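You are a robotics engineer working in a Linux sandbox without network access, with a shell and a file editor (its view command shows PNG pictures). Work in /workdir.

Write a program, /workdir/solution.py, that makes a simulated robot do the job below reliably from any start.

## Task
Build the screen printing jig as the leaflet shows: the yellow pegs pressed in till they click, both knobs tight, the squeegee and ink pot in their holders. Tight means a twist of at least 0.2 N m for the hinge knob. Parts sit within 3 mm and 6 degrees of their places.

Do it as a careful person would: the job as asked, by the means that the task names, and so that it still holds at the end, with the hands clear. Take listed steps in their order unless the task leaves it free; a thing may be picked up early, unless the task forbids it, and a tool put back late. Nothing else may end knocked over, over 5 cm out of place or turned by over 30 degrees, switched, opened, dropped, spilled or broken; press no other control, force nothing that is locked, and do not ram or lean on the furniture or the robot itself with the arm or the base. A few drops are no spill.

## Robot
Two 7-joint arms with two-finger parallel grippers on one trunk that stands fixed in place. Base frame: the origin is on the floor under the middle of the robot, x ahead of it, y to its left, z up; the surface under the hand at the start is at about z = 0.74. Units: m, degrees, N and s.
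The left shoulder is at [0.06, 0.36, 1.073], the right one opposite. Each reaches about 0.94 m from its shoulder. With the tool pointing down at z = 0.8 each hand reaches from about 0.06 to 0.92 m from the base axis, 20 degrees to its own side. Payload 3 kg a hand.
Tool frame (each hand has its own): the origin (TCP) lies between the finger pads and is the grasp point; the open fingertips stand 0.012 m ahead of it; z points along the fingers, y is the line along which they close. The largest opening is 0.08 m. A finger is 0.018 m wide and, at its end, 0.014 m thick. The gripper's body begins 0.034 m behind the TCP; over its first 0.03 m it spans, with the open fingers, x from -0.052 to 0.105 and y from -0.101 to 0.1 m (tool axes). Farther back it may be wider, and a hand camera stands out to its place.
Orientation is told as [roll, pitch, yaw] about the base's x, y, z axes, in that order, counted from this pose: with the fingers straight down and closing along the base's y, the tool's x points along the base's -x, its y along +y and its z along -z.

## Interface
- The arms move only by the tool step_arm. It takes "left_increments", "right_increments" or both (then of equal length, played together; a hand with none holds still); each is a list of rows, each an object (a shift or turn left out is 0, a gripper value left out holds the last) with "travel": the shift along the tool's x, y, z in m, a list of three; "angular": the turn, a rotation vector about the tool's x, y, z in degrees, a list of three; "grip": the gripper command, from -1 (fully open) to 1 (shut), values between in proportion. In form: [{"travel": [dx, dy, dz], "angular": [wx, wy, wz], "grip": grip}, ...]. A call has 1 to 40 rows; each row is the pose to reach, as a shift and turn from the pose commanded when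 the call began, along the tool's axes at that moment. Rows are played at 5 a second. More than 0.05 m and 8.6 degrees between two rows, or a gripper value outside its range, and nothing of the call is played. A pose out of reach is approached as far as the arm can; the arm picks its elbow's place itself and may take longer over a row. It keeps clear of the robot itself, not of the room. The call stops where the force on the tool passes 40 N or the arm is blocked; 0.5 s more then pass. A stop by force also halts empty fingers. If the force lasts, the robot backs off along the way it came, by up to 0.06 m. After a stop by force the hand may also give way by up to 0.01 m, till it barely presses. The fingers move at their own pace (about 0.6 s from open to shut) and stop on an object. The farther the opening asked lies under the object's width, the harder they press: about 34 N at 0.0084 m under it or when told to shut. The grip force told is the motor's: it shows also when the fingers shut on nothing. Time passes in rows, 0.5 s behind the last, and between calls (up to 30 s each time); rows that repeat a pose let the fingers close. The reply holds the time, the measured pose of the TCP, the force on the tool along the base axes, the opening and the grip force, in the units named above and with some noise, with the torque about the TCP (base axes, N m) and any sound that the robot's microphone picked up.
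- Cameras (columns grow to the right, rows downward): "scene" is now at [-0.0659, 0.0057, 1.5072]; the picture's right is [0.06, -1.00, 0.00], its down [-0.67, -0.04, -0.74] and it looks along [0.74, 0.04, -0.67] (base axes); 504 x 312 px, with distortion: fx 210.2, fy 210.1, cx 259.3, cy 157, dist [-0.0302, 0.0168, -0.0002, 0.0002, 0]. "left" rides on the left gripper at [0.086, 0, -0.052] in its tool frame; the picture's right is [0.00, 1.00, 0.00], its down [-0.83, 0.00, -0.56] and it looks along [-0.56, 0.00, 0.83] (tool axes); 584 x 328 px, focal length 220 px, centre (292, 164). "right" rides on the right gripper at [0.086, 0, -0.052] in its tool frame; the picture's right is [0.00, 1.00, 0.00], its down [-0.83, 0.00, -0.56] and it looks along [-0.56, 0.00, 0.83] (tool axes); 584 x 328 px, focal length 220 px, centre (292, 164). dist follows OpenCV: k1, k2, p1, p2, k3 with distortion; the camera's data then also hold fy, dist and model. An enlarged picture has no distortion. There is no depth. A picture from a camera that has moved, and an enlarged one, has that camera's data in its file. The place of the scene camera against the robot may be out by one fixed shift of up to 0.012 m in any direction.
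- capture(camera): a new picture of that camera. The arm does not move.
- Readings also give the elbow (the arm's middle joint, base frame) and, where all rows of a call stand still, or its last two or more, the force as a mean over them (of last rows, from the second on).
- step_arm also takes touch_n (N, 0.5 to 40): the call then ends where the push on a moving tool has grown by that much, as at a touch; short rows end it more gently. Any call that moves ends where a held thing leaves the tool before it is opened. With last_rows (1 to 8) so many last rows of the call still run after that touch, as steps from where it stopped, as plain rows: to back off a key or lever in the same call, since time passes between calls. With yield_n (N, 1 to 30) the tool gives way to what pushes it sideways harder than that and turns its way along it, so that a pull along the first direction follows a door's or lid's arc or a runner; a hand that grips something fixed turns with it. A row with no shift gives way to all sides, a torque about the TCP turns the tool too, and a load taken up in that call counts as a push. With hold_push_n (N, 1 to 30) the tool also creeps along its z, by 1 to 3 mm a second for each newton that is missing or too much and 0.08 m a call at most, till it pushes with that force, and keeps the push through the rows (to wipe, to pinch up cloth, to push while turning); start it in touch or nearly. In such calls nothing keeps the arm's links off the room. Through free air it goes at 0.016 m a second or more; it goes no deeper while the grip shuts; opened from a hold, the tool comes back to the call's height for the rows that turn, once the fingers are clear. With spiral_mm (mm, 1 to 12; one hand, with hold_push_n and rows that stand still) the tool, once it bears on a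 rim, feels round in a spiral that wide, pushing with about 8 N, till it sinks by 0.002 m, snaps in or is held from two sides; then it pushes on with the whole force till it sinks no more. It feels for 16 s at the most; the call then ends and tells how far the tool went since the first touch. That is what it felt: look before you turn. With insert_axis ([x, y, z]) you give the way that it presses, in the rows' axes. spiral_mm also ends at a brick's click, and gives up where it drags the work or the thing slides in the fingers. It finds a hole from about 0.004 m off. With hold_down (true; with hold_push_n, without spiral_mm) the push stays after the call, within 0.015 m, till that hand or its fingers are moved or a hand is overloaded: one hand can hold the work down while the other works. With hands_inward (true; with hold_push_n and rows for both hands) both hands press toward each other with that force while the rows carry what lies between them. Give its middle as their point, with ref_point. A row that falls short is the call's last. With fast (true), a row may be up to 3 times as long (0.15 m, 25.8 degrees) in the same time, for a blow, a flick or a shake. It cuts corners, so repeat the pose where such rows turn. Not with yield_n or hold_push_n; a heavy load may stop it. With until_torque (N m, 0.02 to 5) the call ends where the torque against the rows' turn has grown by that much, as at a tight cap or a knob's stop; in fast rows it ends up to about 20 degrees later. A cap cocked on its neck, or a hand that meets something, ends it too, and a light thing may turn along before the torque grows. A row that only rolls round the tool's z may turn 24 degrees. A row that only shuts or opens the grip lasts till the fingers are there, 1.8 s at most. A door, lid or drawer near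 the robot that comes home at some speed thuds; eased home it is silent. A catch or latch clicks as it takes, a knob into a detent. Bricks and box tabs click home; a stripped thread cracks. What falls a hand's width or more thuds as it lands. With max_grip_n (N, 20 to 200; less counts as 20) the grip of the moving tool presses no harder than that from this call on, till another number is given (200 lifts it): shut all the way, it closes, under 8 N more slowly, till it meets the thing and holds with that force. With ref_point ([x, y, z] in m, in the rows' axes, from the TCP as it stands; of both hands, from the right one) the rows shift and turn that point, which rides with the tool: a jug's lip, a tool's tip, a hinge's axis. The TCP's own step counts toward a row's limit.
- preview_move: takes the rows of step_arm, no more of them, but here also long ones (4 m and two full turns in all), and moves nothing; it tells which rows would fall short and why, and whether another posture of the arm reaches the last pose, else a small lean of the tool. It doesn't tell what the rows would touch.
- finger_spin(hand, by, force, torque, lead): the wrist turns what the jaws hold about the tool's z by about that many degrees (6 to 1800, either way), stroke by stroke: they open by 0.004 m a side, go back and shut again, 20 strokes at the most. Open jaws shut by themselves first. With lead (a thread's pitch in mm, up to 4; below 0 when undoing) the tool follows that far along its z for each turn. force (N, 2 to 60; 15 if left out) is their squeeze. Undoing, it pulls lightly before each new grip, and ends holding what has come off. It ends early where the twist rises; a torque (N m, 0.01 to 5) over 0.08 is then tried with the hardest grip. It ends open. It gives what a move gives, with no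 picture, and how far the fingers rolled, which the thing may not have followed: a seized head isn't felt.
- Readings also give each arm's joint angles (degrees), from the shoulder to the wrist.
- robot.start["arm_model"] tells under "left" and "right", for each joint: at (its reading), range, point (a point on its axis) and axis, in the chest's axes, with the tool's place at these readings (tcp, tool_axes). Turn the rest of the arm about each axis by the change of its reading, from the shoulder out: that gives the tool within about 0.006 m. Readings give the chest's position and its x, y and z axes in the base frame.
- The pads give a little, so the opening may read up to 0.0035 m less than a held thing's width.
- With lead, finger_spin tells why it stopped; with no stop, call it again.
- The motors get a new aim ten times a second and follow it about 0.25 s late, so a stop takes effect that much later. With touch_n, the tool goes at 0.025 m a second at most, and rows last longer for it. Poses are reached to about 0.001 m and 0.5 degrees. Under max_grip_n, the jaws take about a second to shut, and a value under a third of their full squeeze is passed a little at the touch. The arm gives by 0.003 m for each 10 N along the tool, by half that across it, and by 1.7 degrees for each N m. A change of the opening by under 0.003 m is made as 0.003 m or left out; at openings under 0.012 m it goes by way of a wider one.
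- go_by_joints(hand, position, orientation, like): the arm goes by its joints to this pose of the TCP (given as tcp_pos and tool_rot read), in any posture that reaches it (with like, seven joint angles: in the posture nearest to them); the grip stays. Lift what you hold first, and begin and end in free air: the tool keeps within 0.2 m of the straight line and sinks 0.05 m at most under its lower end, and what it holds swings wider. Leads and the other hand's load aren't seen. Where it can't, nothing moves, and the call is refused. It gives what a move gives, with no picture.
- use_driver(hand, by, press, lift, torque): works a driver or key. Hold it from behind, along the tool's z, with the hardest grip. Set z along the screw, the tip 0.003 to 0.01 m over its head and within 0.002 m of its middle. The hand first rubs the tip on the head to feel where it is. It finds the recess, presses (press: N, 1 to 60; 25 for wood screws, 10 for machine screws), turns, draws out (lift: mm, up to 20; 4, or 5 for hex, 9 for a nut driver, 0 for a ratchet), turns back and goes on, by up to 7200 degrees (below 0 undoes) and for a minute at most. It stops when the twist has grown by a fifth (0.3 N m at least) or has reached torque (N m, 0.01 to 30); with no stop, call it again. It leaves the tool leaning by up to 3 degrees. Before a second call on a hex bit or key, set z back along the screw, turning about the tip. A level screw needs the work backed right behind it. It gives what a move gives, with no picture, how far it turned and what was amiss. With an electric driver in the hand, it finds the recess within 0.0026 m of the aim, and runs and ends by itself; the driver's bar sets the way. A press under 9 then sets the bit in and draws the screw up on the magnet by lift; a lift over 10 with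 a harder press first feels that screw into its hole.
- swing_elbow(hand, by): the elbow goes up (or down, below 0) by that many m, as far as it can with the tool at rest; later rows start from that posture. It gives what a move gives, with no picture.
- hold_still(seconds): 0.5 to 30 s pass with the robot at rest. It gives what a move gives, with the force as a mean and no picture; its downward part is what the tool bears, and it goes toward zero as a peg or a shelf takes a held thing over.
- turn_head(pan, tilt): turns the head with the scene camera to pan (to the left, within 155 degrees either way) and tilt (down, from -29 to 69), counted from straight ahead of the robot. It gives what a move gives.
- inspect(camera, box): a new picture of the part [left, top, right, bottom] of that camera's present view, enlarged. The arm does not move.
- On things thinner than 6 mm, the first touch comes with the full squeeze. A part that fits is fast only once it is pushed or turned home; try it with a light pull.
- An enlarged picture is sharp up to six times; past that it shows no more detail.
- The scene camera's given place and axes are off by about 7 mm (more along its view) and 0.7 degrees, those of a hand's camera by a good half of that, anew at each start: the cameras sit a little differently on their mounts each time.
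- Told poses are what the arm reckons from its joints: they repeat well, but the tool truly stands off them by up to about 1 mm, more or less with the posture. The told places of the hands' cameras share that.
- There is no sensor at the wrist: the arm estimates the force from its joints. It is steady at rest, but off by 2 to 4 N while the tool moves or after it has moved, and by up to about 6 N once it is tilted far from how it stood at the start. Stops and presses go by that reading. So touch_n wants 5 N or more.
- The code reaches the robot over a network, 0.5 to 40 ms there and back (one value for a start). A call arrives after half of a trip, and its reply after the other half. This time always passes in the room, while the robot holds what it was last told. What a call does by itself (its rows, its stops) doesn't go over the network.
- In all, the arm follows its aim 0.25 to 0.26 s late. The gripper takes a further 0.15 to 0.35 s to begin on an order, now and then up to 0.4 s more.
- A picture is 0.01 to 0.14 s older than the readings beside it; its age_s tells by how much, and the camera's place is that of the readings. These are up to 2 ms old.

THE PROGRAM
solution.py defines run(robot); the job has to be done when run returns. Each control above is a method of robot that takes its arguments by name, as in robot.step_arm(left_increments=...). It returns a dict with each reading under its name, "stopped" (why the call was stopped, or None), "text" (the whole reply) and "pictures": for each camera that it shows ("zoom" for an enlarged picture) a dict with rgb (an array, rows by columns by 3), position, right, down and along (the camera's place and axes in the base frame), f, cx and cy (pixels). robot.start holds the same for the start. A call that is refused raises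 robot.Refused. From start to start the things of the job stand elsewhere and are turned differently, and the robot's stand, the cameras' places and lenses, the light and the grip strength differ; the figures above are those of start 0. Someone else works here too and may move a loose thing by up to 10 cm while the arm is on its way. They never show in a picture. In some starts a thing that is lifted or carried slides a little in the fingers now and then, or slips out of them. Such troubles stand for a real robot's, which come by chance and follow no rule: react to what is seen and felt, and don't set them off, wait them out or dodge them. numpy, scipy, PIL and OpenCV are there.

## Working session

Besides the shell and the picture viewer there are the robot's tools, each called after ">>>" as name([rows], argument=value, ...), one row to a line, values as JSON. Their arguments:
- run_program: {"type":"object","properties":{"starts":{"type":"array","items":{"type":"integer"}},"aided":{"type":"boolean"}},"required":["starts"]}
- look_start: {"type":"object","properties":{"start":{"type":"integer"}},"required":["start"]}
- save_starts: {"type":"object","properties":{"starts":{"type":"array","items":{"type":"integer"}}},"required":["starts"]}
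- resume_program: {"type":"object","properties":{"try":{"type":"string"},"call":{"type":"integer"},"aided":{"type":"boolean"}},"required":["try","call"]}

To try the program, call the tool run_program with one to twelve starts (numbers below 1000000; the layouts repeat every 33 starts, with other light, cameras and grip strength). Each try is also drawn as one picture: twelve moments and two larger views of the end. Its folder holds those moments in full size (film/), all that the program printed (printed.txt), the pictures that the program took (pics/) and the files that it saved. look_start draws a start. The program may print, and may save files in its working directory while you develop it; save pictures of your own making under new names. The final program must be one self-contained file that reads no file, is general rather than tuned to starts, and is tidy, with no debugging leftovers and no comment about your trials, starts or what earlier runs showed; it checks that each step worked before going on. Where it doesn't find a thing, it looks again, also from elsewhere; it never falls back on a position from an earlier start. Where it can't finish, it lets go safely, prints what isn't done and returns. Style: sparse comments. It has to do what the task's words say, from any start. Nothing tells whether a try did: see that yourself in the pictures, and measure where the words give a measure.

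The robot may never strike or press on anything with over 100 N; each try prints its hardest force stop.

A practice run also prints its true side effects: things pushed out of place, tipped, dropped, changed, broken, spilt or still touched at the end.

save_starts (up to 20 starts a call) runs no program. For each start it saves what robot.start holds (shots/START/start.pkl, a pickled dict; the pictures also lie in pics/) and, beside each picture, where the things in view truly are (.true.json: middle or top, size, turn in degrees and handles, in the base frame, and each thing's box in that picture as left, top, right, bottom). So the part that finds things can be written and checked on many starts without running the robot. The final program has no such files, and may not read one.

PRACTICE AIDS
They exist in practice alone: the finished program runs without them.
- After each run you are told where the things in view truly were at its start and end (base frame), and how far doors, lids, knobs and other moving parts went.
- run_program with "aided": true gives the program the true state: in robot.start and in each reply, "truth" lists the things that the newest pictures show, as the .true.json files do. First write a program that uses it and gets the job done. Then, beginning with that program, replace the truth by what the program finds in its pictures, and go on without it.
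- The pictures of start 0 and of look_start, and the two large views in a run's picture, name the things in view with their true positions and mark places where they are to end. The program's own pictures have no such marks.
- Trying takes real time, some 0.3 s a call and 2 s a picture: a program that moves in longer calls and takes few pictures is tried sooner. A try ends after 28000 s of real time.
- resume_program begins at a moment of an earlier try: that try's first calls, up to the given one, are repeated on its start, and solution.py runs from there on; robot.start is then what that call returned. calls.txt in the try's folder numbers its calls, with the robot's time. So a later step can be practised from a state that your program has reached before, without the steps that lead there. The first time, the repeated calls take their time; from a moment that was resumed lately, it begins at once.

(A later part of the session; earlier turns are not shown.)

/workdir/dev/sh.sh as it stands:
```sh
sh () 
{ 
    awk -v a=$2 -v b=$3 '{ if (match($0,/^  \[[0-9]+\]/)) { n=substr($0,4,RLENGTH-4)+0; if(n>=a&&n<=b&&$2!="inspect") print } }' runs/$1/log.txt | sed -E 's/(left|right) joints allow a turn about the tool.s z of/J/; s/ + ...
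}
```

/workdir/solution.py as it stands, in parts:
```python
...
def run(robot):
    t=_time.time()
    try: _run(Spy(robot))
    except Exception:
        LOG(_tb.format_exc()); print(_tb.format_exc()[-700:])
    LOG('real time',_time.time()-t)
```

>>> run_program(starts=[0,2,3,6,9,11], aided=true)

```text
start 0: the program ran to its end; ended at 1021 s after 551 calls; force stops 0; side effects: none; picture: runs/015_start0/film.png
truly, at the start (base frame, m): printing jig base middle [0.732, 0.05, 0.771], turned -90.0 degrees; screen bumper middle [0.697, -0.305, 0.761], turned 44.0 degrees; tag platen middle [0.837, -0.389, 0.755], turned -44.0 degrees; hinge shim middle [0.667, 0.469, 0.758], turned 94.0 degrees; hinge block middle [0.632, 0.407, 0.759], turned -89.0 degrees; keeper plate middle [0.633, 0.354, 0.759], turned -89.0 degrees; hinge shim middle [0.627, -0.356, 0.752], turned 115.0 degrees; hinge block middle [0.629, -0.251, 0.759], turned -94.0 degrees; keeper plate middle [0.633, -0.198, 0.759], turned -94.0 degrees; tag screen middle [0.873, 0.39, 0.756], turned -173.0 degrees; tag squeegee middle [0.858, -0.257, 0.757], turned 60.0 degrees; sealed ink pot middle [0.635, 0.235, 0.77], turned -89.0 degrees; register peg middle [0.731, -0.144, 0.763], turned -94.0 degrees; register peg middle [0.691, -0.2, 0.755], turned -155.0 degrees; register peg middle [0.767, -0.225, 0.755], turned 49.0 degrees; hinge knob middle [0.634, 0.295, 0.757], turned -89.0 degrees
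truly, at the end (base frame, m): printing jig base middle [0.67, 0.052, 0.771], turned -90.0 degrees; screen bumper middle [0.563, 0.053, 0.759], turned 43.0 degrees; tag platen middle [0.647, 0.052, 0.762], turned -91.0 degrees; hinge shim middle [0.746, 0.135, 0.759], turned 89.0 degrees; hinge block middle [0.746, 0.135, 0.774], turned -91.0 degrees; keeper plate middle [0.633, 0.354, 0.759], turned -89.0 degrees; hinge shim middle [0.745, -0.034, 0.759], turned 89.0 degrees; hinge block middle [0.745, -0.034, 0.774], turned -91.0 degrees; keeper plate middle [0.633, -0.198, 0.759], turned -94.0 degrees; tag screen middle [0.786, 0.324, 0.756], turned 170.0 degrees; tag squeegee middle [0.857, -0.257, 0.757], turned 60.0 degrees; sealed ink pot middle [0.635, 0.235, 0.77], turned -89.0 degrees; register peg middle [0.687, 0.088, 0.758], turned -95.0 degrees; register peg middle [0.582, 0.052, 0.758], turned 33.0 degrees; register peg middle [0.607, 0.088, 0.758], turned -105.0 degrees; hinge knob middle [0.634, 0.295, 0.757], turned -89.0 degrees
Setback: the base is not where it was.
Setback: the base is not where it was.
Setback: the base is not where it was.
Setback: the base is not where it was.
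Setback: the base is not where it was.
Setback: the base is not where it was.
^^^^^^^^^^^^^^^^^
  File "solution.py", line 1923, in deliver
    if route == "set down" or not self.seat(arm, seat):
                                  ~~~~~~~~~^^^^^^^^^^^
  File "solution.py", line 1868, in seat
    tool = self.line_up(arm, seat)
  File "solution.py", line 2183, in g
    try: r=f(self,*a,**k)
           ~^^^^^^^^^^^^^
  File "solution.py", line 1838, in line_up
    self.follow_base(views, [arm.held])
    ~~~~~~~~~~~~~~~~^^^^^^^^^^^^^^^^^^^
  File "solution.py", line 2183, in g
    try: r=f(self,*a,**k)
           ~^^^^^^^^^^^^^
  File "solution.py", line 1569, in follow_base
    raise Setback("the base is not where it was")
<run_path>.Setback: the base is not where it was

start 2: the program ran to its end; ended at 459 s after 217 calls; force stops 1, the hardest at 40 N; side effects: none; picture: runs/015_start2/film.png
truly, at the start (base frame, m): printing jig base middle [0.732, 0.0, 0.771], turned -90.0 degrees; screen bumper middle [0.732, -0.371, 0.761], turned 93.0 degrees; tag platen middle [0.795, -0.434, 0.755], turned 100.0 degrees; hinge shim middle [0.662, 0.422, 0.759], turned -86.0 degrees; hinge block middle [0.661, 0.163, 0.759], turned -174.0 degrees; keeper plate middle [0.637, 0.297, 0.751], turned 0.0 degrees; hinge shim middle [0.627, -0.351, 0.76], turned -90.0 degrees; hinge block middle [0.624, -0.425, 0.759], turned -158.0 degrees; keeper plate middle [0.627, -0.245, 0.759], turned -90.0 degrees; tag screen middle [0.801, 0.295, 0.756], turned -90.0 degrees; tag squeegee middle [0.797, -0.173, 0.775], turned -170.0 degrees; sealed ink pot middle [0.742, 0.43, 0.77], turned 72.0 degrees; register peg middle [0.722, -0.185, 0.763], turned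 -90.0 degrees; register peg middle [0.667, -0.315, 0.755], turned -54.0 degrees; register peg middle [0.722, -0.285, 0.763], turned -90.0 degrees; hinge knob middle [0.703, 0.159, 0.757], turned 4.0 degrees
truly, at the end (base frame, m): printing jig base middle [0.69, -0.002, 0.771], turned -90.0 degrees; screen bumper middle [0.732, -0.371, 0.761], turned 93.0 degrees; tag platen middle [0.795, -0.434, 0.755], turned 100.0 degrees; hinge shim middle [0.662, 0.422, 0.759], turned -86.0 degrees; hinge block middle [0.661, 0.163, 0.759], turned -174.0 degrees; keeper plate middle [0.637, 0.297, 0.751], turned 0.0 degrees; hinge shim middle [0.627, -0.351, 0.76], turned -90.0 degrees; hinge block middle [0.624, -0.425, 0.759], turned -158.0 degrees; keeper plate middle [0.627, -0.245, 0.759], turned -90.0 degrees; tag screen middle [0.801, 0.295, 0.756], turned -90.0 degrees; tag squeegee middle [0.797, -0.173, 0.775], turned -170.0 degrees; sealed ink pot middle [0.742, 0.43, 0.77], turned 72.0 degrees; register peg middle [0.707, 0.034, 0.758], turned -85.0 degrees; register peg middle [0.666, -0.316, 0.755], turned -143.0 degrees; register peg middle [0.628, 0.034, 0.762], turned -89.0 degrees; hinge knob middle [0.703, 0.159, 0.757], turned 4.0 degrees
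Setback: step_arm was refused: 33 is not a number from 1 to 30.
Setback: step_arm was refused: 33 is not a number from 1 to 30.
Setback: step_arm was refused: 33 is not a number from 1 to 30.
Setback: step_arm was refused: 33 is not a number from 1 to 30.
Setback: step_arm was refused: 33 is not a number from 1 to 30.
Setback: step_arm was refused: 33 is not a number from 1 to 30.
ess(PEG_FORCE + 5 if kind is PEG else SEATING_FORCE) or arm.pose.p[2] < tool.p[2] + 0.5 * MM
                    ~~~~~~~~~^^^^^^^^^^^^^^^^^^^^^^^^^^^^^^^^^^^^^^^^^^^^^^^^^
  File "solution.py", line 2183, in g
    try: r=f(self,*a,**k)
           ~^^^^^^^^^^^^^
  File "solution.py", line 1061, in press
    reply = self.step([{}] * 12, hold_push_n=force, insert_axis=(-self.aim.R[2]).tolist(), **options)
  File "solution.py", line 1014, in step
    reply = self.link.call("step_arm", **{self.side + "_increments": rows}, **options)
  File "solution.py", line 909, in call
    raise Setback(f"{name} was refused: {refusal}")
<run_path>.Setback: step_arm was refused: 33 is not a number from 1 to 30

start 3: the program ran to its end; ended at 1423 s after 593 calls; force stops 1, the hardest at 40 N; side effects: none; picture: runs/015_start3/film.png
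truly, at the start (base frame, m): printing jig base middle [0.732, -0.1, 0.771], turned -90.0 degrees; screen bumper middle [0.753, -0.421, 0.761], turned -37.0 degrees; tag platen middle [0.816, -0.527, 0.755], turned -122.0 degrees; hinge shim middle [0.629, 0.329, 0.754], turned -116.0 degrees; hinge block middle [0.632, 0.249, 0.759], turned -91.0 degrees; keeper plate middle [0.631, 0.196, 0.759], turned -91.0 degrees; hinge shim middle [0.627, -0.451, 0.76], turned -90.0 degrees; hinge block middle [0.638, -0.387, 0.759], turned -72.0 degrees; keeper plate middle [0.682, -0.27, 0.751], turned -22.0 degrees; tag screen middle [0.805, 0.185, 0.756], turned -91.0 degrees; tag squeegee middle [0.869, -0.39, 0.757], turned -65.0 degrees; sealed ink pot middle [0.645, 0.07, 0.77], turned -173.0 degrees; register peg middle [0.76, -0.266, 0.755], turned 24.0 degrees; register peg middle [0.689, -0.481, 0.755], turned -115.0 degrees; register peg middle [0.695, -0.407, 0.755], turned -169.0 degrees; hinge knob middle [0.631, 0.137, 0.757], turned -91.0 degrees
truly, at the end (base frame, m): printing jig base middle [0.661, -0.102, 0.771], turned -90.0 degrees; hinge shim middle [0.735, -0.016, 0.759], turned 90.0 degrees; hinge block middle [0.736, -0.016, 0.774], turned -90.0 degrees; keeper plate middle [0.736, -0.017, 0.788], turned -90.0 degrees; hinge shim middle [0.736, -0.186, 0.759], turned -90.0 degrees; hinge block middle [0.737, -0.186, 0.774], turned -90.0 degrees; keeper plate middle [0.737, -0.186, 0.788], turned 91.0 degrees; tag screen middle [0.645, -0.101, 0.78], turned -90.0 degrees; tag squeegee middle [0.869, -0.39, 0.757], turned -65.0 degrees; sealed ink pot middle [0.645, 0.07, 0.77], turned -173.0 degrees; register peg middle [0.597, -0.066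, 0.759], turned -147.0 degrees; hinge knob middle [0.757, -0.016, 0.8], turned -120.0 degrees; hinge knob middle [0.627, -0.285, 0.757], turned -90.0 degrees; small yellow t-shirt middle [0.697, 0.508, 0.775], its own corners (two of the hem, then the upper outer ends) [[0.619, 0.501, 0.745], [0.691, 0.511, 0.745], [0.748, 0.407, 0.745], [0.643, 0.583, 0.745]], the middle of its top edge [0.782, 0.483, 0.749], 21% lying open; jig fittings board middle [0.742, -0.395, 0.755], turned -90.0 degrees; screen board middle [0.746, 0.186, 0.748], turned -91.0 degrees
Setback: the base is not where it was.
Setback: the knob is not tight.
Setback: the knob is not tight.
Setback: the knob is not tight.
Setback: the knob is not tight.
Setback: the knob is not tight.
Setback: the knob is not tight.
)
    ~~~~~~~~~^^^^^^
  File "solution.py", line 2107, in step
    self.persist(self.tighten, seat)
    ~~~~~~~~~~~~^^^^^^^^^^^^^^^^^^^^
  File "solution.py", line 1947, in persist
    return action(*arguments)
  File "solution.py", line 2241, in g
    _J[0]=self; _snap(self); EV('SNAP',name,_d(a),f'mem{_res.getrusage(0).ru_maxrss//1024}'); return f(self,*a,**k)
                                                                                                     ~^^^^^^^^^^^^^
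  File "solution.py", line 2183, in g
    try: r=f(self,*a,**k)
           ~^^^^^^^^^^^^^
  File "solution.py", line 2088, in tighten
    raise Setback("the knob is not tight")
<run_path>.Setback: the knob is not tight

start 6: the program ran to its end; ended at 534 s after 273 calls; force stops 1, the hardest at 40 N; side effects: none; picture: runs/015_start6/film.png
truly, at the start (base frame, m): printing jig base middle [0.771, -0.01, 0.771], turned -2.0 degrees; screen bumper middle [0.749, -0.318, 0.761], turned -4.0 degrees; tag platen middle [0.838, -0.429, 0.755], turned -154.0 degrees; hinge shim middle [0.677, 0.41, 0.76], turned -90.0 degrees; hinge block middle [0.803, 0.432, 0.759], turned 61.0 degrees; keeper plate middle [0.677, 0.304, 0.759], turned -90.0 degrees; hinge shim middle [0.701, -0.389, 0.752], turned -72.0 degrees; hinge block middle [0.677, -0.298, 0.759], turned -90.0 degrees; keeper plate middle [0.677, -0.245, 0.759], turned -90.0 degrees; tag screen middle [0.851, 0.295, 0.756], turned -90.0 degrees; tag squeegee middle [0.89, -0.324, 0.775], turned -19.0 degrees; sealed ink pot middle [0.68, 0.16, 0.77], turned 52.0 degrees; register peg middle [0.808, -0.194, 0.755], turned -127.0 degrees; register peg middle [0.772, -0.235, 0.763], turned -90.0 degrees; register peg middle [0.814, -0.27, 0.755], turned 57.0 degrees; hinge knob middle [0.677, 0.245, 0.757], turned -90.0 degrees
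truly, at the end (base frame, m): printing jig base middle [0.704, -0.008, 0.771], turned 0.0 degrees; tag platen middle [0.838, -0.429, 0.755], turned -154.0 degrees; hinge shim middle [0.677, 0.41, 0.76], turned -90.0 degrees; hinge block middle [0.803, 0.432, 0.759], turned 61.0 degrees; keeper plate middle [0.677, 0.304, 0.759], turned -90.0 degrees; hinge shim middle [0.701, -0.389, 0.752], turned -72.0 degrees; hinge block middle [0.677, -0.298, 0.759], turned -90.0 degrees; keeper plate middle [0.677, -0.245, 0.759], turned -90.0 degrees; tag screen middle [0.851, 0.295, 0.756], turned -90.0 degrees; tag squeegee middle [0.89, -0.324, 0.775], turned -19.0 degrees; sealed ink pot middle [0.68, 0.16, 0.77], turned 52.0 degrees; register peg middle [0.668, -0.071, 0.758], turned -77.0 degrees; register peg middle [0.668, 0.009, 0.758], turned -87.0 degrees; register peg middle [0.707, -0.098, 0.764], turned -46.0 degrees; hinge knob middle [0.677, 0.245, 0.757], turned -90.0 degrees; hinge knob middle [0.677, -0.185, 0.757], turned -90.0 degrees
Setback: step_arm was refused: 33 is not a number from 1 to 30.
Setback: step_arm was refused: 33 is not a number from 1 to 30.
Setback: step_arm was refused: 33 is not a number from 1 to 30.
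Setback: step_arm was refused: 33 is not a number from 1 to 30.
Setback: step_arm was refused: 33 is not a number from 1 to 30.
Setback: step_arm was refused: 33 is not a number from 1 to 30.
ess(PEG_FORCE + 5 if kind is PEG else SEATING_FORCE) or arm.pose.p[2] < tool.p[2] + 0.5 * MM
                    ~~~~~~~~~^^^^^^^^^^^^^^^^^^^^^^^^^^^^^^^^^^^^^^^^^^^^^^^^^
  File "solution.py", line 2183, in g
    try: r=f(self,*a,**k)
           ~^^^^^^^^^^^^^
  File "solution.py", line 1061, in press
    reply = self.step([{}] * 12, hold_push_n=force, insert_axis=(-self.aim.R[2]).tolist(), **options)
  File "solution.py", line 1014, in step
    reply = self.link.call("step_arm", **{self.side + "_increments": rows}, **options)
  File "solution.py", line 909, in call
    raise Setback(f"{name} was refused: {refusal}")
<run_path>.Setback: step_arm was refused: 33 is not a number from 1 to 30

start 9: the program ran to its end; ended at 1026 s after 562 calls; force stops 3, the hardest at 43 N; side effects: none; picture: runs/015_start9/film.png
truly, at the start (base frame, m): printing jig base middle [0.732, -0.1, 0.771], turned -90.0 degrees; screen bumper middle [0.691, -0.415, 0.761], turned -103.0 degrees; tag platen middle [0.825, -0.456, 0.755], turned 93.0 degrees; hinge shim middle [0.632, 0.156, 0.752], turned 119.0 degrees; hinge block middle [0.647, 0.237, 0.759], turned 149.0 degrees; keeper plate middle [0.751, 0.335, 0.751], turned 96.0 degrees; hinge shim middle [0.771, -0.536, 0.752], turned 1.0 degrees; hinge block middle [0.631, -0.522, 0.759], turned 124.0 degrees; keeper plate middle [0.652, -0.284, 0.751], turned -6.0 degrees; tag screen middle [0.801, 0.195, 0.756], turned -90.0 degrees; tag squeegee middle [0.868, -0.324, 0.775], turned -160.0 degrees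; sealed ink pot middle [0.627, 0.085, 0.77], turned -90.0 degrees; register peg middle [0.751, -0.282, 0.755], turned -61.0 degrees; register peg middle [0.765, -0.327, 0.755], turned 30.0 degrees; register peg middle [0.703, -0.471, 0.755], turned 41.0 degrees; hinge knob middle [0.695, 0.071, 0.757], turned 100.0 degrees
truly, at the end (base frame, m): printing jig base middle [0.66, -0.102, 0.771], turned -90.0 degrees; screen bumper middle [0.553, -0.102, 0.76], turned -100.0 degrees; tag platen middle [0.638, -0.102, 0.762], turned 90.0 degrees; hinge shim middle [0.735, -0.016, 0.759], turned 90.0 degrees; hinge block middle [0.734, -0.016, 0.774], turned 91.0 degrees; keeper plate middle [0.751, 0.335, 0.751], turned 96.0 degrees; hinge shim middle [0.736, -0.186, 0.759], turned -90.0 degrees; hinge block middle [0.736, -0.186, 0.774], turned 90.0 degrees; keeper plate middle [0.652, -0.284, 0.751], turned -6.0 degrees; tag screen middle [0.78, 0.193, 0.756], turned -90.0 degrees; tag squeegee middle [0.868, -0.324, 0.775], turned -160.0 degrees; sealed ink pot middle [0.627, 0.084, 0.77], turned -90.0 degrees; register peg middle [0.572, -0.102, 0.758], turned -35.0 degrees; register peg middle [0.597, -0.065, 0.758], turned -168.0 degrees; register peg middle [0.677, -0.065, 0.758], turned -161.0 degrees; hinge knob middle [0.695, 0.071, 0.757], turned 100.0 degrees
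Setback: the base is not where it was.
Setback: the base is not where it was.
Setback: the base is not where it was.
Setback: the base is not where it was.
Setback: the base is not where it was.
Setback: the base is not where it was.
^^^^^^^^^^^^^^^^^
  File "solution.py", line 1923, in deliver
    if route == "set down" or not self.seat(arm, seat):
                                  ~~~~~~~~~^^^^^^^^^^^
  File "solution.py", line 1868, in seat
    tool = self.line_up(arm, seat)
  File "solution.py", line 2183, in g
    try: r=f(self,*a,**k)
           ~^^^^^^^^^^^^^
  File "solution.py", line 1838, in line_up
    self.follow_base(views, [arm.held])
    ~~~~~~~~~~~~~~~~^^^^^^^^^^^^^^^^^^^
  File "solution.py", line 2183, in g
    try: r=f(self,*a,**k)
           ~^^^^^^^^^^^^^
  File "solution.py", line 1569, in follow_base
    raise Setback("the base is not where it was")
<run_path>.Setback: the base is not where it was

start 11: the program ran to its end; ended at 1475 s after 565 calls; force stops 1, the hardest at 40 N; side effects: none; picture: runs/015_start11/film.png
truly, at the start (base frame, m): printing jig base middle [0.732, -0.05, 0.771], turned -90.0 degrees; screen bumper middle [0.764, -0.307, 0.761], turned -55.0 degrees; tag platen middle [0.803, -0.372, 0.755], turned -90.0 degrees; hinge shim middle [0.627, 0.36, 0.76], turned -90.0 degrees; hinge block middle [0.627, 0.307, 0.759], turned -90.0 degrees; keeper plate middle [0.621, 0.229, 0.756], turned -144.0 degrees; hinge shim middle [0.627, -0.401, 0.76], turned -90.0 degrees; hinge block middle [0.627, -0.348, 0.759], turned -90.0 degrees; keeper plate middle [0.75, -0.212, 0.751], turned -139.0 degrees; tag screen middle [0.796, 0.24, 0.756], turned 93.0 degrees; tag squeegee middle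 [0.876, -0.53, 0.75], turned 32.0 degrees; sealed ink pot middle [0.627, 0.135, 0.77], turned -90.0 degrees; register peg middle [0.62, -0.439, 0.755], turned -96.0 degrees; register peg middle [0.68, -0.39, 0.755], turned -140.0 degrees; register peg middle [0.722, -0.335, 0.763], turned -90.0 degrees; hinge knob middle [0.69, 0.373, 0.757], turned 96.0 degrees
truly, at the end (base frame, m): printing jig base middle [0.667, -0.05, 0.771], turned -90.0 degrees; hinge shim middle [0.741, 0.036, 0.759], turned -90.0 degrees; hinge block middle [0.741, 0.035, 0.774], turned -89.0 degrees; keeper plate middle [0.741, 0.036, 0.788], turned -90.0 degrees; hinge shim middle [0.742, -0.135, 0.759], turned -90.0 degrees; hinge block middle [0.742, -0.135, 0.774], turned -90.0 degrees; keeper plate middle [0.743, -0.135, 0.788], turned -90.0 degrees; tag screen middle [0.649, -0.052, 0.781], turned -89.0 degrees; sealed ink pot middle [0.627, 0.135, 0.77], turned -90.0 degrees; hinge knob middle [0.763, 0.036, 0.8], turned 65.0 degrees; hinge knob middle [0.627, -0.235, 0.757], turned -90.0 degrees; small yellow t-shirt middle [0.696, 0.558, 0.775], its own corners (two of the hem, then the upper outer ends) [[0.619, 0.551, 0.745], [0.691, 0.561, 0.745], [0.747, 0.457, 0.745], [0.642, 0.633, 0.745]], the middle of its top edge [0.781, 0.534, 0.749], 21% lying open; jig fittings board middle [0.742, -0.345, 0.755], turned -90.0 degrees; screen board middle [0.742, 0.245, 0.748], turned -90.0 degrees; printing jig leaflet middle [1.043, 0.006, 0.873], turned -95.0 degrees; shirt tote middle [0.802, 0.545, 0.77], turned -90.0 degrees
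Setback: something is in the way of the fingers at the peg.
Setback: the platen is not where it was.
Setback: the knob is not tight.
Setback: the knob is not tight.
Setback: the knob is not tight.
Setback: the knob is not tight.
Setback: the knob is not tight.
Setback: the knob is not tight.
)
    ~~~~~~~~~^^^^^^
  File "solution.py", line 2107, in step
    self.persist(self.tighten, seat)
    ~~~~~~~~~~~~^^^^^^^^^^^^^^^^^^^^
  File "solution.py", line 1947, in persist
    return action(*arguments)
  File "solution.py", line 2241, in g
    _J[0]=self; _snap(self); EV('SNAP',name,_d(a),f'mem{_res.getrusage(0).ru_maxrss//1024}'); return f(self,*a,**k)
                                                                                                     ~^^^^^^^^^^^^^
  File "solution.py", line 2183, in g
    try: r=f(self,*a,**k)
           ~^^^^^^^^^^^^^
  File "solution.py", line 2088, in tighten
    raise Setback("the knob is not tight")
<run_path>.Setback: the knob is not tight
```

```bash
cd /workdir && sed -i 's/print(_tb.format_exc()\[-700:\])/print(_tb.format_exc().strip().split("\\n")[-1][:200])/' dev/harness.py && cut -c1-210 runs/015_start3/ev.txt | sed -n '1,400p' | awk 'NR>18' | head -150
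```

```text
      knob[631.3 138.1 757.5] y-7.1 t1.8 s0.85 e[0.3 1.1 0.5]
      block[632.9 249.9 759.2] y-0.9 t0.2 s0.75 e[0.9 0.9 0.2] cpu10
52 t84 > stock_up  R
69 t112 = stock_up 
      platen[816.0 -528.3 756.3] y148.1 t1.5 s0.74 e[-0.0 -1.3 1.3]
      shim[627.4 -452.1 760.7] y-0.1 t0.8 s0.93 e[0.4 -1.1 0.7]
      keeper[682.7 -271.4 751.7] y68.3 t0.2 s0.87 e[0.7 -1.4 0.7]
      peg[689.2 -481.3 756.6] y-25.8 t90.1 s0.86 e[0.2 -0.3 1.6]
      peg[760.1 -267.0 756.3] y113.3 t90.0 s0.84 e[0.1 -1.0 1.3]
      peg[696.1 -408.4 756.6] y100.0 t87.5 s0.80 e[1.1 -1.4 1.6]
      bumper[753.4 -422.3 762.1] y1.8 t0.5 s0.94 e[0.4 -1.3 1.1]
      knob[627.7 -286.2 757.8] y-15.4 t1.0 s0.83
      squeegee[869.8 -391.3 757.3] y115.1 t90.7 s0.77 e[0.8 -1.3 0.3]
      block[638.9 -388.2 760.4] y17.7 t0.2 s0.75 e[0.9 -1.2 1.4] cpu17
69 t112 SNAP draw_base_near 0.050 mem314
69 t112 > draw_base_near  0.050
71 t133  = follow_base base[732.1 -101.0 773.3] y-0.1 t0.1 s0.79 e[0.1 -1.0 0.3] 
79 t151  = follow_base base[661.3 -102.5 773.3] y0.4 t0.0 s0.90 e[0.3 -0.5 0.3] 
79 t151 SNAP mount_one peg mem314
80 t160  > unwind R 
85 t168 = examine peg[688.9 -481.1 755.5] y-25.9 t90.0 s0.85 e[-0.1 -0.1 0.5] 
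85 t168 > pick  peg[688.9 -481.1 755.5] y-25.9 t90.0 s0.85 e[-0.1 -0.1 0.5] R hand over c3.8 w7 tilt0 at[7 0 -3] z[-1.0 0.0 -0.0]
90 t177  = grip w5.6 peg[688.9 -481.2 755.5] y-25.9 t90.3 s0.86 e[-0.1 -1.2 0.5] 
92 t179 > hand_over  R seat[17 36 -9]
93 t179  = look_in_hand hidden in [-2.5 0.0 6.7][127.0 -0.0 -127.5] 
94 t179  = meeting [674.7 0.0 830.3] yaw70 tilt45 
96 t184  = look_in_hand hidden in [-2.5 0.0 6.7][127.0 -0.0 -127.5] 
99 t189  = look_in_hand peg[679.2 14.5 836.7] y-110.2 t40.7 s0.90 e[0.2 0.5 0.7] in [-3.6 0.0 8.0][131.8 0.2 -122.4] 
101 t194  = grip w12.9 peg[679.2 14.5 836.7] y-110.2 t40.7 s0.90 e[0.2 0.5 0.7] 
105 t202  > unwind R 
106 t205  > unwind R 
110 t209  = look_in_hand peg[678.5 -65.6 784.6] y-157.2 t0.2 s0.66 e[-0.5 0.4 0.6] in [-0.6 0.1 23.9][-180.0 -0.0 -0.7] 
110 t209  = follow_base base[660.6 -101.6 773.3] y0.4 t0.0 s0.83 e[-0.4 0.4 0.3] 
110 t209 = line_up [677.0 -65.2 770.2] yaw23 tilt0 
113 t217  = press 28 heard: snap 
113 t217 = insert True off[0.2 -0.2 -0.0] 
117 t220  = follow_base base[660.5 -101.3 773.3] y0.4 t0.0 s0.38 e[-0.5 0.7 0.3] 
117 t220 = sits True peg[677.4 -64.6 759.0] y-157.1 t0.8 s0.81 e[-0.6 0.4 1.0] 
117 t220 SNAP mount_one peg mem314
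118 t226  > unwind L 
123 t235 = examine peg[760.0 -266.3 755.5] y113.4 t89.9 s0.89 e[-0.0 -0.3 0.5] 
123 t235 > pick  peg[760.0 -266.3 755.5] y113.4 t89.9 s0.89 e[-0.0 -0.3 0.5] R hand over c4.3 w7 tilt0 at[7 0 -3] z[-1.0 0.0 -0.0]
128 t247  = grip w5.9 peg[759.7 -266.6 755.5] y113.5 t90.3 s0.83 e[-0.3 -1.6 0.5] 
130 t249 > hand_over  R seat[-63 36 -9]
131 t249  = look_in_hand hidden in [-2.5 -0.0 7.0][127.3 0.0 -127.2] 
132 t249  = meeting [674.7 0.0 830.3] yaw70 tilt45 
134 t253  = look_in_hand hidden in [-2.5 -0.0 7.0][127.3 0.0 -127.2] 
137 t259  = look_in_hand peg[680.5 15.6 837.1] y-110.1 t41.1 s0.92 e[0.5 0.6 0.1] in [-4.6 0.1 7.5][-131.5 -0.2 122.7] 
139 t264  = grip w12.9 peg[680.5 15.6 837.1] y-110.1 t41.1 s0.92 e[0.5 0.6 0.1] 
143 t271  > unwind R 
144 t273  > unwind R 
148 t277  = look_in_hand peg[597.0 -65.0 785.2] y-157.3 t0.4 s0.68 e[0.0 -0.0 0.2] in [-0.0 0.3 23.3][179.9 -0.0 0.2] 
148 t277  = follow_base base[661.0 -101.4 773.3] y0.4 t0.0 s0.76 e[0.0 0.6 0.3] 
148 t277 = line_up [597.9 -65.5 769.6] yaw23 tilt0 
151 t284  = press 28 heard: snap stops so far: 1, the hardest at 40 N 
151 t284 = insert True off[1.0 0.2 0.9] 
155 t288  = follow_base base[661.1 -101.5 773.3] y0.4 t0.0 s0.72 e[0.1 0.5 0.3] 
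155 t288 = sits True peg[598.0 -65.3 759.5] y-157.2 t1.2 s0.89 e[-0.0 0.7 0.5] 
155 t288 SNAP mount_one peg mem314
160 t300 = examine peg[695.8 -408.2 755.5] y100.6 t89.9 s0.86 e[0.8 -1.2 0.5] 
160 t300 > pick  peg[695.8 -408.2 755.5] y100.6 t89.9 s0.86 e[0.8 -1.2 0.5] R set down c8.5 w24 tilt0 at[-7 5 12] z[1.0 0.0 0.0]
165 t310  = grip w23.1 peg[695.6 -407.7 755.5] y100.4 t90.1 s0.95 e[0.6 0.3 0.5] 
167 t312 > set_down  R seat[-88 0 -9]
169 t324  = look_in_hand peg[708.0 67.4 787.0] y89.7 t90.1 s0.92 e[0.0 -0.6 1.0] in [-4.9 -12.1 6.8][-68.8 -69.3 -69.4] 
173 t333 SNAP mount_one peg mem314
174 t339  > unwind R 
177 t344  > unwind R 
180 t349 = examine peg[709.3 68.0 755.6] y90.6 t89.9 s0.87 e[0.3 1.0 0.6] 
180 t349 > pick  peg[709.3 68.0 755.6] y90.6 t89.9 s0.87 e[0.3 1.0 0.6] L hand over c3.9 w7 tilt0 at[7 0 -3] z[-1.0 0.0 -0.0]
180 t349  > unwind R 
186 t361  = grip w5.6 peg[709.6 67.6 755.6] y90.2 t89.6 s0.93 e[-0.4 0.6 0.6] 
188 t364 > hand_over  L seat[-88 0 -9]
189 t364  = look_in_hand peg[709.6 67.5 781.1] y89.9 t88.5 s0.91 e[-0.4 0.5 1.1] in [3.1 0.4 6.8][-0.2 91.1 0.1] 
190 t364  = meeting [674.7 0.0 830.3] yaw70 tilt48 
190 t364  > unwind R 
193 t370  = look_in_hand peg[669.6 -13.8 837.5] y70.0 t40.2 s0.67 e[-0.4 0.2 1.5] in [3.1 0.3 6.7][-0.2 91.9 0.2] 
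196 t376  = look_in_hand peg[669.5 -13.7 837.5] y70.0 t39.4 s0.68 e[-0.5 0.3 1.5] in [3.2 0.1 6.7][-0.1 92.7 0.1] 
198 t381  = grip w12.3 peg[669.3 -14.2 838.6] y70.6 t33.5 s0.69 e[0.3 -0.2 2.6] 
205 t391  = look_in_hand peg[572.9 -102.1 784.8] y45.4 t0.9 s0.64 e[0.9 0.9 -0.2] in [2.4 -0.0 26.4][-0.0 -173.2 -0.2] 
205 t391  = follow_base base[661.0 -102.8 773.3] y0.3 t0.0 s0.77 e[-0.0 -0.8 0.3] 
205 t391 = line_up [572.0 -103.8 772.8] yaw45 tilt7 
208 t399  = press 28 heard: snap stops so far: 1, the hardest at 40 N 
208 t399 = insert True off[1.7 2.1 -2.0] 
212 t403  = follow_base base[661.0 -102.4 773.3] y0.4 t0.0 s0.77 e[0.0 -0.4 0.3] 
212 t403 = sits True peg[572.4 -102.9 758.3] y45.4 t0.5 s0.88 e[0.4 -0.9 0.3] 
212 t403 SNAP mount_one bumper mem314
213 t407  > unwind R 
218 t417 = examine bumper[753.0 -421.8 761.5] y4.7 t0.1 s0.94 e[-0.0 -0.8 0.5] 
218 t417 > pick  bumper[753.0 -421.8 761.5] y4.7 t0.1 s0.94 e[-0.0 -0.8 0.5] R seat c0.1 w16 tilt0 at[-0 0 24] z[0.0 0.0 -1.0]
223 t426  = grip w14.3 bumper[753.0 -421.8 761.5] y4.8 t0.6 s0.89 e[0.0 -0.8 0.5] 
228 t432  = look_in_hand bumper[553.4 -103.3 785.8] y0.6 t2.0 s0.89 e[1.4 -0.3 -0.2] in [-1.3 -0.3 24.5][-0.0 177.8 0.7] 
228 t432  = follow_base base[661.2 -102.5 773.3] y0.4 t0.0 s0.74 e[0.2 -0.5 0.3] 
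228 t432 = line_up [552.8 -103.0 770.9] yaw0 tilt2 
230 t438 = insert True off[0.5 0.1 -0.4] 
234 t441  = follow_base base[661.4 -102.2 773.3] y0.4 t0.0 s0.84 e[0.4 -0.2 0.3] 
234 t441 = sits True bumper[553.3 -103.2 759.0] y0.4 t0.9 s0.93 e[0.3 -0.2 -0.0] 
234 t441 SNAP mount_one platen mem314
235 t445  > unwind R 
240 t453 = examine platen[816.0 -528.0 755.4] y148.1 t0.1 s0.89 e[-0.0 -1.0 0.4] 
240 t453 > pick  platen[816.0 -528.0 755.4] y148.1 t0.1 s0.89 e[-0.0 -1.0 0.4] R seat c0.3 w56 tilt0 at[-7 0 15] z[0.0 0.0 -1.0]
245 t461  = grip w55.3 platen[816.2 -528.0 755.4] y-31.9 t0.2 s0.89 e[0.2 0.0 0.4] 
250 t468  = look_in_hand platen[638.1 -102.6 787.5] y0.9 t0.3 s0.94 e[1.1 -0.6 0.5] in [-6.9 0.1 16.1][0.2 179.9 0.1] 
250 t468  = follow_base base[661.2 -102.4 773.3] y0.4 t0.0 s0.87 e[0.2 -0.5 0.3] 
250 t468 = line_up [631.8 -102.7 771.4] yaw0 tilt0 
252 t474 = insert True off[0.3 0.4 -0.7] 
256 t477  = follow_base base[661.5 -102.4 773.3] y0.4 t0.0 s0.87 e[0.5 -0.4 0.3] 
256 t477 = sits True platen[639.0 -102.9 762.1] y0.3 t0.3 s0.84 e[1.0 0.1 0.1] 
256 t477 SNAP mount_one shim mem314
257 t481  > unwind R 
260 t485  > unwind R 
263 t489 = examine shim[630.0 329.8 754.1] y158.4 t24.4 s0.95 e[1.0 0.8 0.1] 
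263 t489 > pick  shim[630.0 329.8 754.1] y158.4 t24.4 s0.95 e[1.0 0.8 0.1] L set down c7.2 w66 tilt31 at[0 9 16] z[0.0 -0.8 -0.6]
263 t489  > unwind R 
269 t504  = grip w65.1 shim[629.9 329.1 754.1] y158.5 t24.3 s0.97 e[0.9 0.1 0.1] 
271 t506 > set_down  L seat[75 85 0]
271 t506  > unwind R 
274 t542  = look_in_hand shim[686.1 211.4 789.8] y-100.3 t90.7 s0.87 e[0.1 0.4 0.8] in [-7.8 0.3 15.9][-95.4 95.6 -47.7] 
278 t550 SNAP mount_one shim mem314
279 t554  > unwind L 
284 t562 = examine shim[627.2 -451.8 760.5] y-0.1 t0.2 s0.93 e[0.2 -0.8 0.5] 
284 t562 > pick  shim[627.2 -451.8 760.5] y-0.1 t0.2 s0.93 e[0.2 -0.8 0.5] R seat c0.8 w22 tilt0 at[9 0 12] z[0.0 0.0 -1.0]
289 t570  = grip w21.0 shim[627.4 -451.7 760.5] y179.9 t0.2 s0.99 e[0.4 -0.7 0.5] 
294 t576  = look_in_hand shim[738.9 -187.3 825.5] y-179.8 t0.1 s0.99 e[0.9 -0.3 0.5] in [-8.7 -0.0 13.4][180.0 0.2 -0.0] 
294 t576  = follow_base base[661.2 -102.3 773.3] y0.3 t0.0 s0.77 e[0.2 -0.3 0.3] 
294 t576 = line_up [728.1 -186.9 768.7] yaw0 tilt0 
297 t586  = press 14 stops so far: 1, the hardest at 40 N 
297 t586 = insert True off[0.0 -0.0 -0.2] 
301 t589  = follow_base base[661.3 -102.3 773.3] y0.4 t0.0 s0.82 e[0.3 -0.3 0.3] 
301 t589 = sits True shim[736.7 -186.9 759.2] y-179.7 t0.1 s0.99 e[0.7 -0.9 0.2] 
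301 t589 SNAP mount_one shim mem314
302 t593  > unwind R 
305 t597  > unwind R 
308 t602 = examine shim[686.2 211.4 759.5] y-99.9 t90.2 s0.85 e[0.2 0.4 0.5] 
308 t602 > pick  shim[686.2 211.4 759.5] y-99.9 t90.2 s0.85 e[0.2 0.4 0.5] L hand over c3.8 w66 tilt15 at[0 -7 1] z[0.0 1.0 0.3]
308 t602  > unwind R 
315 t621  = grip w65.5 shim[685.8 211.2 759.5] y80.1 t90.1 s0.79 e[-0.2 -0.8 0.5] 
317 t624 > hand_over  L seat[75 85 0]
318 t624  = look_in_hand shim[685.5 211.1 785.0] y80.2 t90.5 s0.99 e[0.5 0.1 -0.0] in [3.1 -0.2 6.7][57.8 -57.7 -76.1] 
319 t624  = meeting [674.7 0.0 870.7] yaw-70 tilt53 
319 t624  > unwind R 
322 t630  = look_in_hand shim[676.9 -5.4 867.4] y-160.2 t53.5 s0.69 e[-0.1 0.6 0.4] in [2.8 0.1 6.6][57.2 -57.1 -76.4] 
325 t635  = look_in_hand shim[676.9 -5.9 867.5] y-160.2 t53.6 s0.69 e[0.9 0.1 0.5] in [2.6 0.6 6.5][57.1 -57.1 -76.5] 
327 t640  = grip w21.0 shim[677.0 -6.6 867.7] y-160.2 t53.6 s0.69 e[1.0 -0.6 0.7] 
331 t648  > unwind L 
335 t656  = look_in_hand shim[736.3 -16.8 824.7] y-179.8 t0.5 s0.99 e[1.3 -0.8 -0.3] in [-9.3 -0.1 13.8][-179.5 -0.3 -0.8] 
335 t656  = follow_base base[661.1 -102.3 773.3] y0.4 t0.0 s0.86 e[0.1 -0.3 0.3] 
335 t656 = line_up [726.2 -16.9 769.2] yaw1 tilt1 
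338 t670 = insert True off[-0.0 0.1 0.0] 
342 t673  = follow_base base[661.2 -102.3 773.3] y0.4 t0.0 s0.91 e[0.2 -0.3 0.3] 
342 t673 = sits True shim[735.4 -16.6 759.3] y-179.4 t0.2 s0.98 e[0.4 -0.6 0.3] 
```

```bash
cd /workdir && cat > dev/ev.sh <<'E'
#!/bin/bash
# ev.sh RUN a b [width] : events between calls a and b
awk -v a=$2 -v b=$3 '$1+0>=a&&$1+0<=b&&!/unwind|SNAP/' /workdir/runs/$1/ev.txt | sed -E 's/ +/ /g' | cut -c1-${4:-170}
E
chmod +x dev/ev.sh; dev/ev.sh 015_start3 385 545; . dev/sh.sh; sh 015_start3 520 545 330; tail -1 runs/015_start3/log.txt
```

```text
386 t757 = insert True off[-0.1 0.1 -0.3] 
390 t760 = follow_base base[661.2 -102.2 773.3] y0.4 t0.0 s0.81 e[0.2 -0.2 0.3] 
390 t760 = sits True block[736.8 -186.6 774.4] y0.6 t0.2 s0.83 e[0.8 -0.6 0.4] 
397 t773 = examine screen[805.4 185.7 756.4] y-0.7 t0.1 s0.79 e[0.4 0.7 0.4] 
397 t773 > pick screen[805.4 185.7 756.4] y-0.7 t0.1 s0.79 e[0.4 0.7 0.4] L seat c0.5 w14 tilt8 at[-57 58 18] z[0.1 0.0 -1.0]
403 t782 = grip w13.6 screen[805.3 185.9 756.3] y-0.7 t0.3 s0.84 e[0.3 0.9 0.3] 
409 t789 = look_in_hand screen[644.0 -101.9 807.7] y-0.0 t0.2 s0.86 e[-0.0 0.1 -0.3] in [-54.9 -57.7 26.4][0.0 -172.2 0.1] 
409 t789 ! follow_base the base is not where it was base[659.5 -182.0 773.3] y-0.1 t0.0 s0.12
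409 t789 > recover 
410 t791 > set_down L
414 t799 = look_in_hand screen[782.8 162.4 785.2] y179.9 t0.3 s0.87 e[-0.2 0.4 0.2] in [-54.4 -58.2 27.3][0.3 -171.9 0.2] 
424 t822 = follow_base base[661.1 -102.5 773.3] y0.4 t0.0 s0.83 e[0.1 -0.5 0.3] 
431 t835 = examine screen[784.9 162.4 756.3] y-180.0 t0.0 s0.77 e[0.9 0.4 0.3] 
431 t835 > pick screen[784.9 162.4 756.3] y-180.0 t0.0 s0.77 e[0.9 0.4 0.3] L seat c0.4 w14 tilt0 at[-57 58 16] z[0.0 0.0 -1.0]
437 t844 = grip w13.6 screen[784.7 162.8 756.2] y-179.9 t0.2 s0.72 e[0.7 -0.2 0.2] 
444 t854 = look_in_hand screen[645.4 -102.6 807.9] y0.2 t0.5 s0.79 e[-0.6 0.4 -0.1] in [57.0 58.4 16.5][-179.7 -0.5 0.1] 
444 t854 = follow_base base[661.1 -101.6 773.3] y0.5 t0.0 s0.63 e[0.2 0.4 0.3] 
444 t854 = line_up [678.3 -43.3 787.6] yaw-179 tilt0 
446 t860 = insert True off[0.2 0.3 0.8] 
450 t863 = follow_base base[661.3 -101.4 773.3] y0.5 t0.0 s0.69 e[0.3 0.6 0.3] 
450 t863 = sits True screen[645.0 -101.0 779.4] y0.4 t0.1 s0.85 e[0.0 -0.0 -0.6] 
456 t872 = examine keeper[632.3 196.9 759.4] y-0.7 t0.4 s0.91 e[1.3 0.9 0.4] 
456 t872 > pick keeper[632.3 196.9 759.4] y-0.7 t0.4 s0.91 e[1.3 0.9 0.4] L seat c1.1 w22 tilt0 at[-0 0 13] z[0.0 0.0 -1.0]
462 t882 = grip w21.0 keeper[632.3 197.1 759.4] y179.3 t0.3 s0.98 e[1.3 0.1 0.4] 
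468 t888 = look_in_hand keeper[736.1 -15.5 824.1] y-179.5 t0.7 s0.95 e[1.1 0.5 0.1] in [-0.1 0.3 13.8][179.8 -0.1 0.7] 
468 t888 = follow_base base[661.3 -101.1 773.3] y0.4 t0.0 s0.86 e[0.3 0.9 0.3] 
468 t888 = line_up [735.7 -15.9 799.1] yaw0 tilt0 
470 t895 = insert True off[0.4 -0.3 -0.1] 
474 t898 = follow_base base[661.3 -100.8 773.3] y0.3 t0.0 s0.80 e[0.3 1.2 0.3] 
474 t898 = sits True keeper[736.1 -15.6 788.2] y-179.5 t0.4 s0.98 e[0.1 0.4 0.2] 
479 t910 = examine keeper[682.4 -270.9 751.5] y68.1 t0.1 s0.94 e[0.4 -0.9 0.5] 
479 t910 > pick keeper[682.4 -270.9 751.5] y68.1 t0.1 s0.94 e[0.4 -0.9 0.5] R seat c2.0 w66 tilt0 at[0 -6 15] z[0.0 -0.0 -1.0]
484 t918 = grip w65.5 keeper[682.6 -270.7 751.5] y68.1 t0.1 s0.99 e[0.6 -0.7 0.5] 
489 t925 = look_in_hand keeper[736.5 -185.8 823.6] y-179.9 t0.3 s0.88 e[-0.5 0.2 -0.4] in [6.3 0.0 15.1][-127.3 -127.0 0.1] 
489 t925 = follow_base base[661.0 -102.4 773.3] y0.4 t0.0 s0.62 e[-0.0 -0.4 0.3] 
489 t925 = line_up [736.5 -180.7 800.4] yaw90 tilt0 
491 t933 = insert True off[0.4 0.6 -0.7] 
495 t936 = follow_base base[661.0 -102.5 773.3] y0.4 t0.0 s0.67 e[-0.0 -0.5 0.3] 
495 t936 = sits True keeper[736.8 -186.9 787.7] y-179.7 t1.3 s0.82 e[-0.2 -0.9 -0.3] 
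502 t949 = examine knob[631.2 138.1 758.0] y-14.0 t0.1 s0.85 e[0.2 1.1 1.0] 
502 t949 > pick knob[631.2 138.1 758.0] y-14.0 t0.1 s0.85 e[0.2 1.1 1.0] R seat c0.2 w28 tilt8 at[-0 0 18] z[0.1 0.0 -1.0]
508 t964 = grip w25.9 knob[630.8 136.3 757.9] y76.0 t0.3 s0.84 e[-0.2 -0.7 -0.1] 
513 t970 = look_in_hand knob[758.1 -16.9 830.2] y68.0 t1.1 s0.74 e[0.1 -0.9 0.2] in [1.9 -0.0 18.3][0.0 -173.3 0.1] 
513 t970 = follow_base base[661.0 -102.5 773.3] y0.5 t0.0 s0.53 e[0.0 -0.5 0.3] 
513 t970 = line_up [757.1 -16.8 815.7] yaw68 tilt7 
515 t974 = insert True off[-0.4 -0.5 -0.3] 
519 t977 = follow_base base[660.8 -102.3 773.3] y0.5 t0.0 s0.58 e[-0.2 -0.3 0.3] 
519 t977 = sits True knob[757.0 -16.5 806.6] y68.1 t0.8 s0.87 e[-0.0 -0.5 0.6] 
519 t977 > tighten seat[97 85 42]
521 t979 = follow_base base[660.9 -102.6 773.3] y0.5 t0.0 s0.64 e[-0.1 -0.6 0.3] 
529 t1153 = follow_base base[661.0 -102.3 773.3] y0.4 t0.0 s0.78 e[0.0 -0.3 0.3] 
529 t1153 = sits False knob[757.4 -16.5 800.3] y0.4 t0.0 s0.00 e[0.4 -0.5 0.3] 
529 t1153 ! tighten the knob is not tight knob[757.4 -16.5 800.3] y0.4 t0.0 s0.00 e[0.4 -0.5 0.3]
529 t1153 > recover 
533 t1161 = follow_base base[661.2 -102.6 773.3] y0.4 t0.0 s0.79 e[0.2 -0.6 0.3] 
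533 t1161 > tighten seat[97 85 42]
535 t1163 = follow_base base[660.9 -102.9 773.3] y0.6 t0.0 s0.61 e[-0.1 -0.9 0.3] 
541 t1198 = follow_base base[660.8 -102.5 773.3] y0.5 t0.0 s0.67 e[-0.2 -0.5 0.3] 
541 t1198 = sits False knob[757.1 -16.7 800.2] y0.5 t0.1 s0.00 e[0.1 -0.7 0.2] 
541 t1198 ! tighten the knob is not tight knob[757.1 -16.7 800.2] y0.5 t0.1 s0.00 e[0.1 -0.7 0.2]
541 t1198 > recover 
545 t1203 = follow_base base[660.8 -102.5 773.3] y0.4 t0.0 s0.80 e[-0.2 -0.5 0.3] 
545 t1203 > tighten seat[97 85 42]
 [520] t979(1.2) r step_a2 [756.9 -16.8 858.4] [-0.1 0. 69.9] F [-1.2 -0.5 0.7] T [-0.1 -0.01 -0.06] w39.9 g0 q26,58,-0,61,0,62,-44 stops so far: 1, the hardest at 40 N
 [522] t984(3.7) r step_a21 {'touch_n': 7} [757.6 -16.9 819.2] [-0.1 -0.1 69.9] F [-0.4 -0.5 3.5] T [-0.19 0.09 -0.04] w39.9 g0 q26,61,-0,60,0,59,-44 stops so far: 1, the hardest at 40 N
 [523] t1048(202.9) r finger0 {'by': 1080, 'lead': 1, 'torque': 0.35} [757.5 -16.6 817.3] [ -0.6 -0.4 -80.5] F [-0.5 -0.3 2.5] T [-0.14 -0.02 0. ] w40.9 g0 q34,63,-13,58,13,61,102 stops so far: 1, the hardest at 40 N | fingers rolled: 1050.0 | strokes: 7
 [524] t1111(194.2) r finger0 {'by': 1080, 'lead': 1, 'torque': 0.35} [756.7 -17.5 815.7] [ -0.5 0. -81.6] F [1.4 0.4 1.3] T [-0.19 0.26 -0.12] w40.9 g0 q33,63,-12,58,12,60,103 stops so far: 1, the hardest at 40 N | fingers rolled: 900.0 | strokes: 6
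 [525] t1151(127.5) r finger0 {'by': 1080, 'lead': 1, 'torque': 0.35} [757.2 -16.7 814.8] [ -0.1 0.2 -69.6] F [ 0.5 -0.7 1.4] T [-0.15 0.09 -0.08] w40.9 g0 q32,62,-10,59,10,60,92 stops so far: 1, the hardest at 40 N | fingers rolled: 347.0 | strokes: 4 | stopped: the twist at the wrist rose to the torque asked for
 [526] t1152(0.6) r step_a1 [757.2 -16.7 814.9] [ -0.1 0.2 -69.6] F [ 0.5 -0.6 1.5] T [-0.16 0.07 -0.08] w40.9 g0 q32,62,-10,59,10,60,92 stops so far: 1, the hardest at 40 N
 [527] t1153(1.3) r step_a5 [757. -16.8 855.2] [ -0.1 0.2 -69.6] F [-0.6 0.1 2. ] T [-0.09 0.08 -0.04] w40.9 g0 q32,58,-10,60,10,62,92 stops so far: 1, the hardest at 40 N
 [530] t1154(0.8) r step_a1 [757.1 -16.8 855.2] [ -0.1 0.2 -69.6] F [-0.6 0.1 1.9] T [-0.09 0.07 -0.06] w49.0 g0 q32,58,-10,60,10,62,92 stops so far: 1, the hardest at 40 N
 [531] t1156(1.7) r step_a8 [757.3 -17. 905.5] [ -0.1 0.2 -69.6] F [-1.2 1.6 0.5] T [-0.3 0.1 0.01] w49.0 g0 q32,54,-10,60,9,67,92 stops so far: 1, the hardest at 40 N
 [532] t1161(3.9) r step_a22 [ 660. -111.4 957.8] [ 0.2 7.2 83.6] F [ 1.5 -1.4 2. ] T [-0.03 0.34 -0.18] w80.1 g0 q13,27,13,98,-14,60,-52 stops so far: 1, the hardest at 40 N
 [534] t1163(1.4) r step_a6 [757.2 -15.8 852.6] [ 0.1 0. 69.9] F [ 0.3 -0.3 1.4] T [-0.15 0.05 0.05] w39.9 g0 q20,59,11,60,-11,62,-39 stops so far: 1, the hardest at 40 N
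 [536] t1168(3.8) r step_a21 {'touch_n': 7} [757.5 -17.7 813.6] [ 0.1 -0.1 69.9] F [0.1 0.6 4.5] T [-0.22 0.12 -0.01] w39.9 g0 q20,63,11,59,-11,59,-40 stops so far: 1, the hardest at 40 N
 [537] t1195(79.7) r finger0 {'by': 1080, 'lead': 1, 'torque': 0.35} [757. -16.4 813.3] [ 0. 0.3 79.7] F [0.3 1.3 2.7] T [-0.28 0.29 -0.13] w42.0 g0 q19,63,12,59,-13,60,-48 stops so far: 1, the hardest at 40 N | fingers rolled: 166.0 | strokes: 4 | stopped: the twist at the wrist rose to the torque asked for
 [538] t1196(1.2) r step_a1 [757. -16.4 813.3] [ 0. 0.3 79.7] F [0.3 1.3 2.7] T [-0.28 0.3 -0.13] w38.8 g0 q19,63,12,59,-13,60,-48 stops so far: 1, the hardest at 40 N
 [539] t1198(1.2) r step_a5 [757.1 -16.5 852.7] [ 0. 0.2 79.7] F [-1. -1. 2.] T [ 0.07 0.11 -0.01] w38.8 g0 q19,59,13,60,-13,63,-48 stops so far: 1, the hardest at 40 N
 [542] t1199(0.8) r step_a1 [757.1 -16.5 853. ] [ 0. 0.3 79.7] F [-1.1 -1.2 1.6] T [0.1 0.1 0.04] w46.9 g0 q19,59,13,60,-13,63,-48 stops so far: 1, the hardest at 40 N
 [543] t1201(1.5) r step_a8 [756.8 -16.3 903.5] [ 0.1 0.2 79.7] F [-1.5 1.7 1.5] T [-0.32 -0.04 -0.12] w46.9 g0 q19,55,13,59,-12,67,-49 stops so far: 1, the hardest at 40 N
 [544] t1203(1.3) r step_a6 [ 659.7 -110.7 958.7] [ 0. 7.6 83.1] F [0.1 1.7 2.8] T [-0.38 0.25 -0.04] w80.1 g0 q12,27,13,98,-14,60,-51 stops so far: 1, the hardest at 40 N
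real time 2272.6934621334076
```

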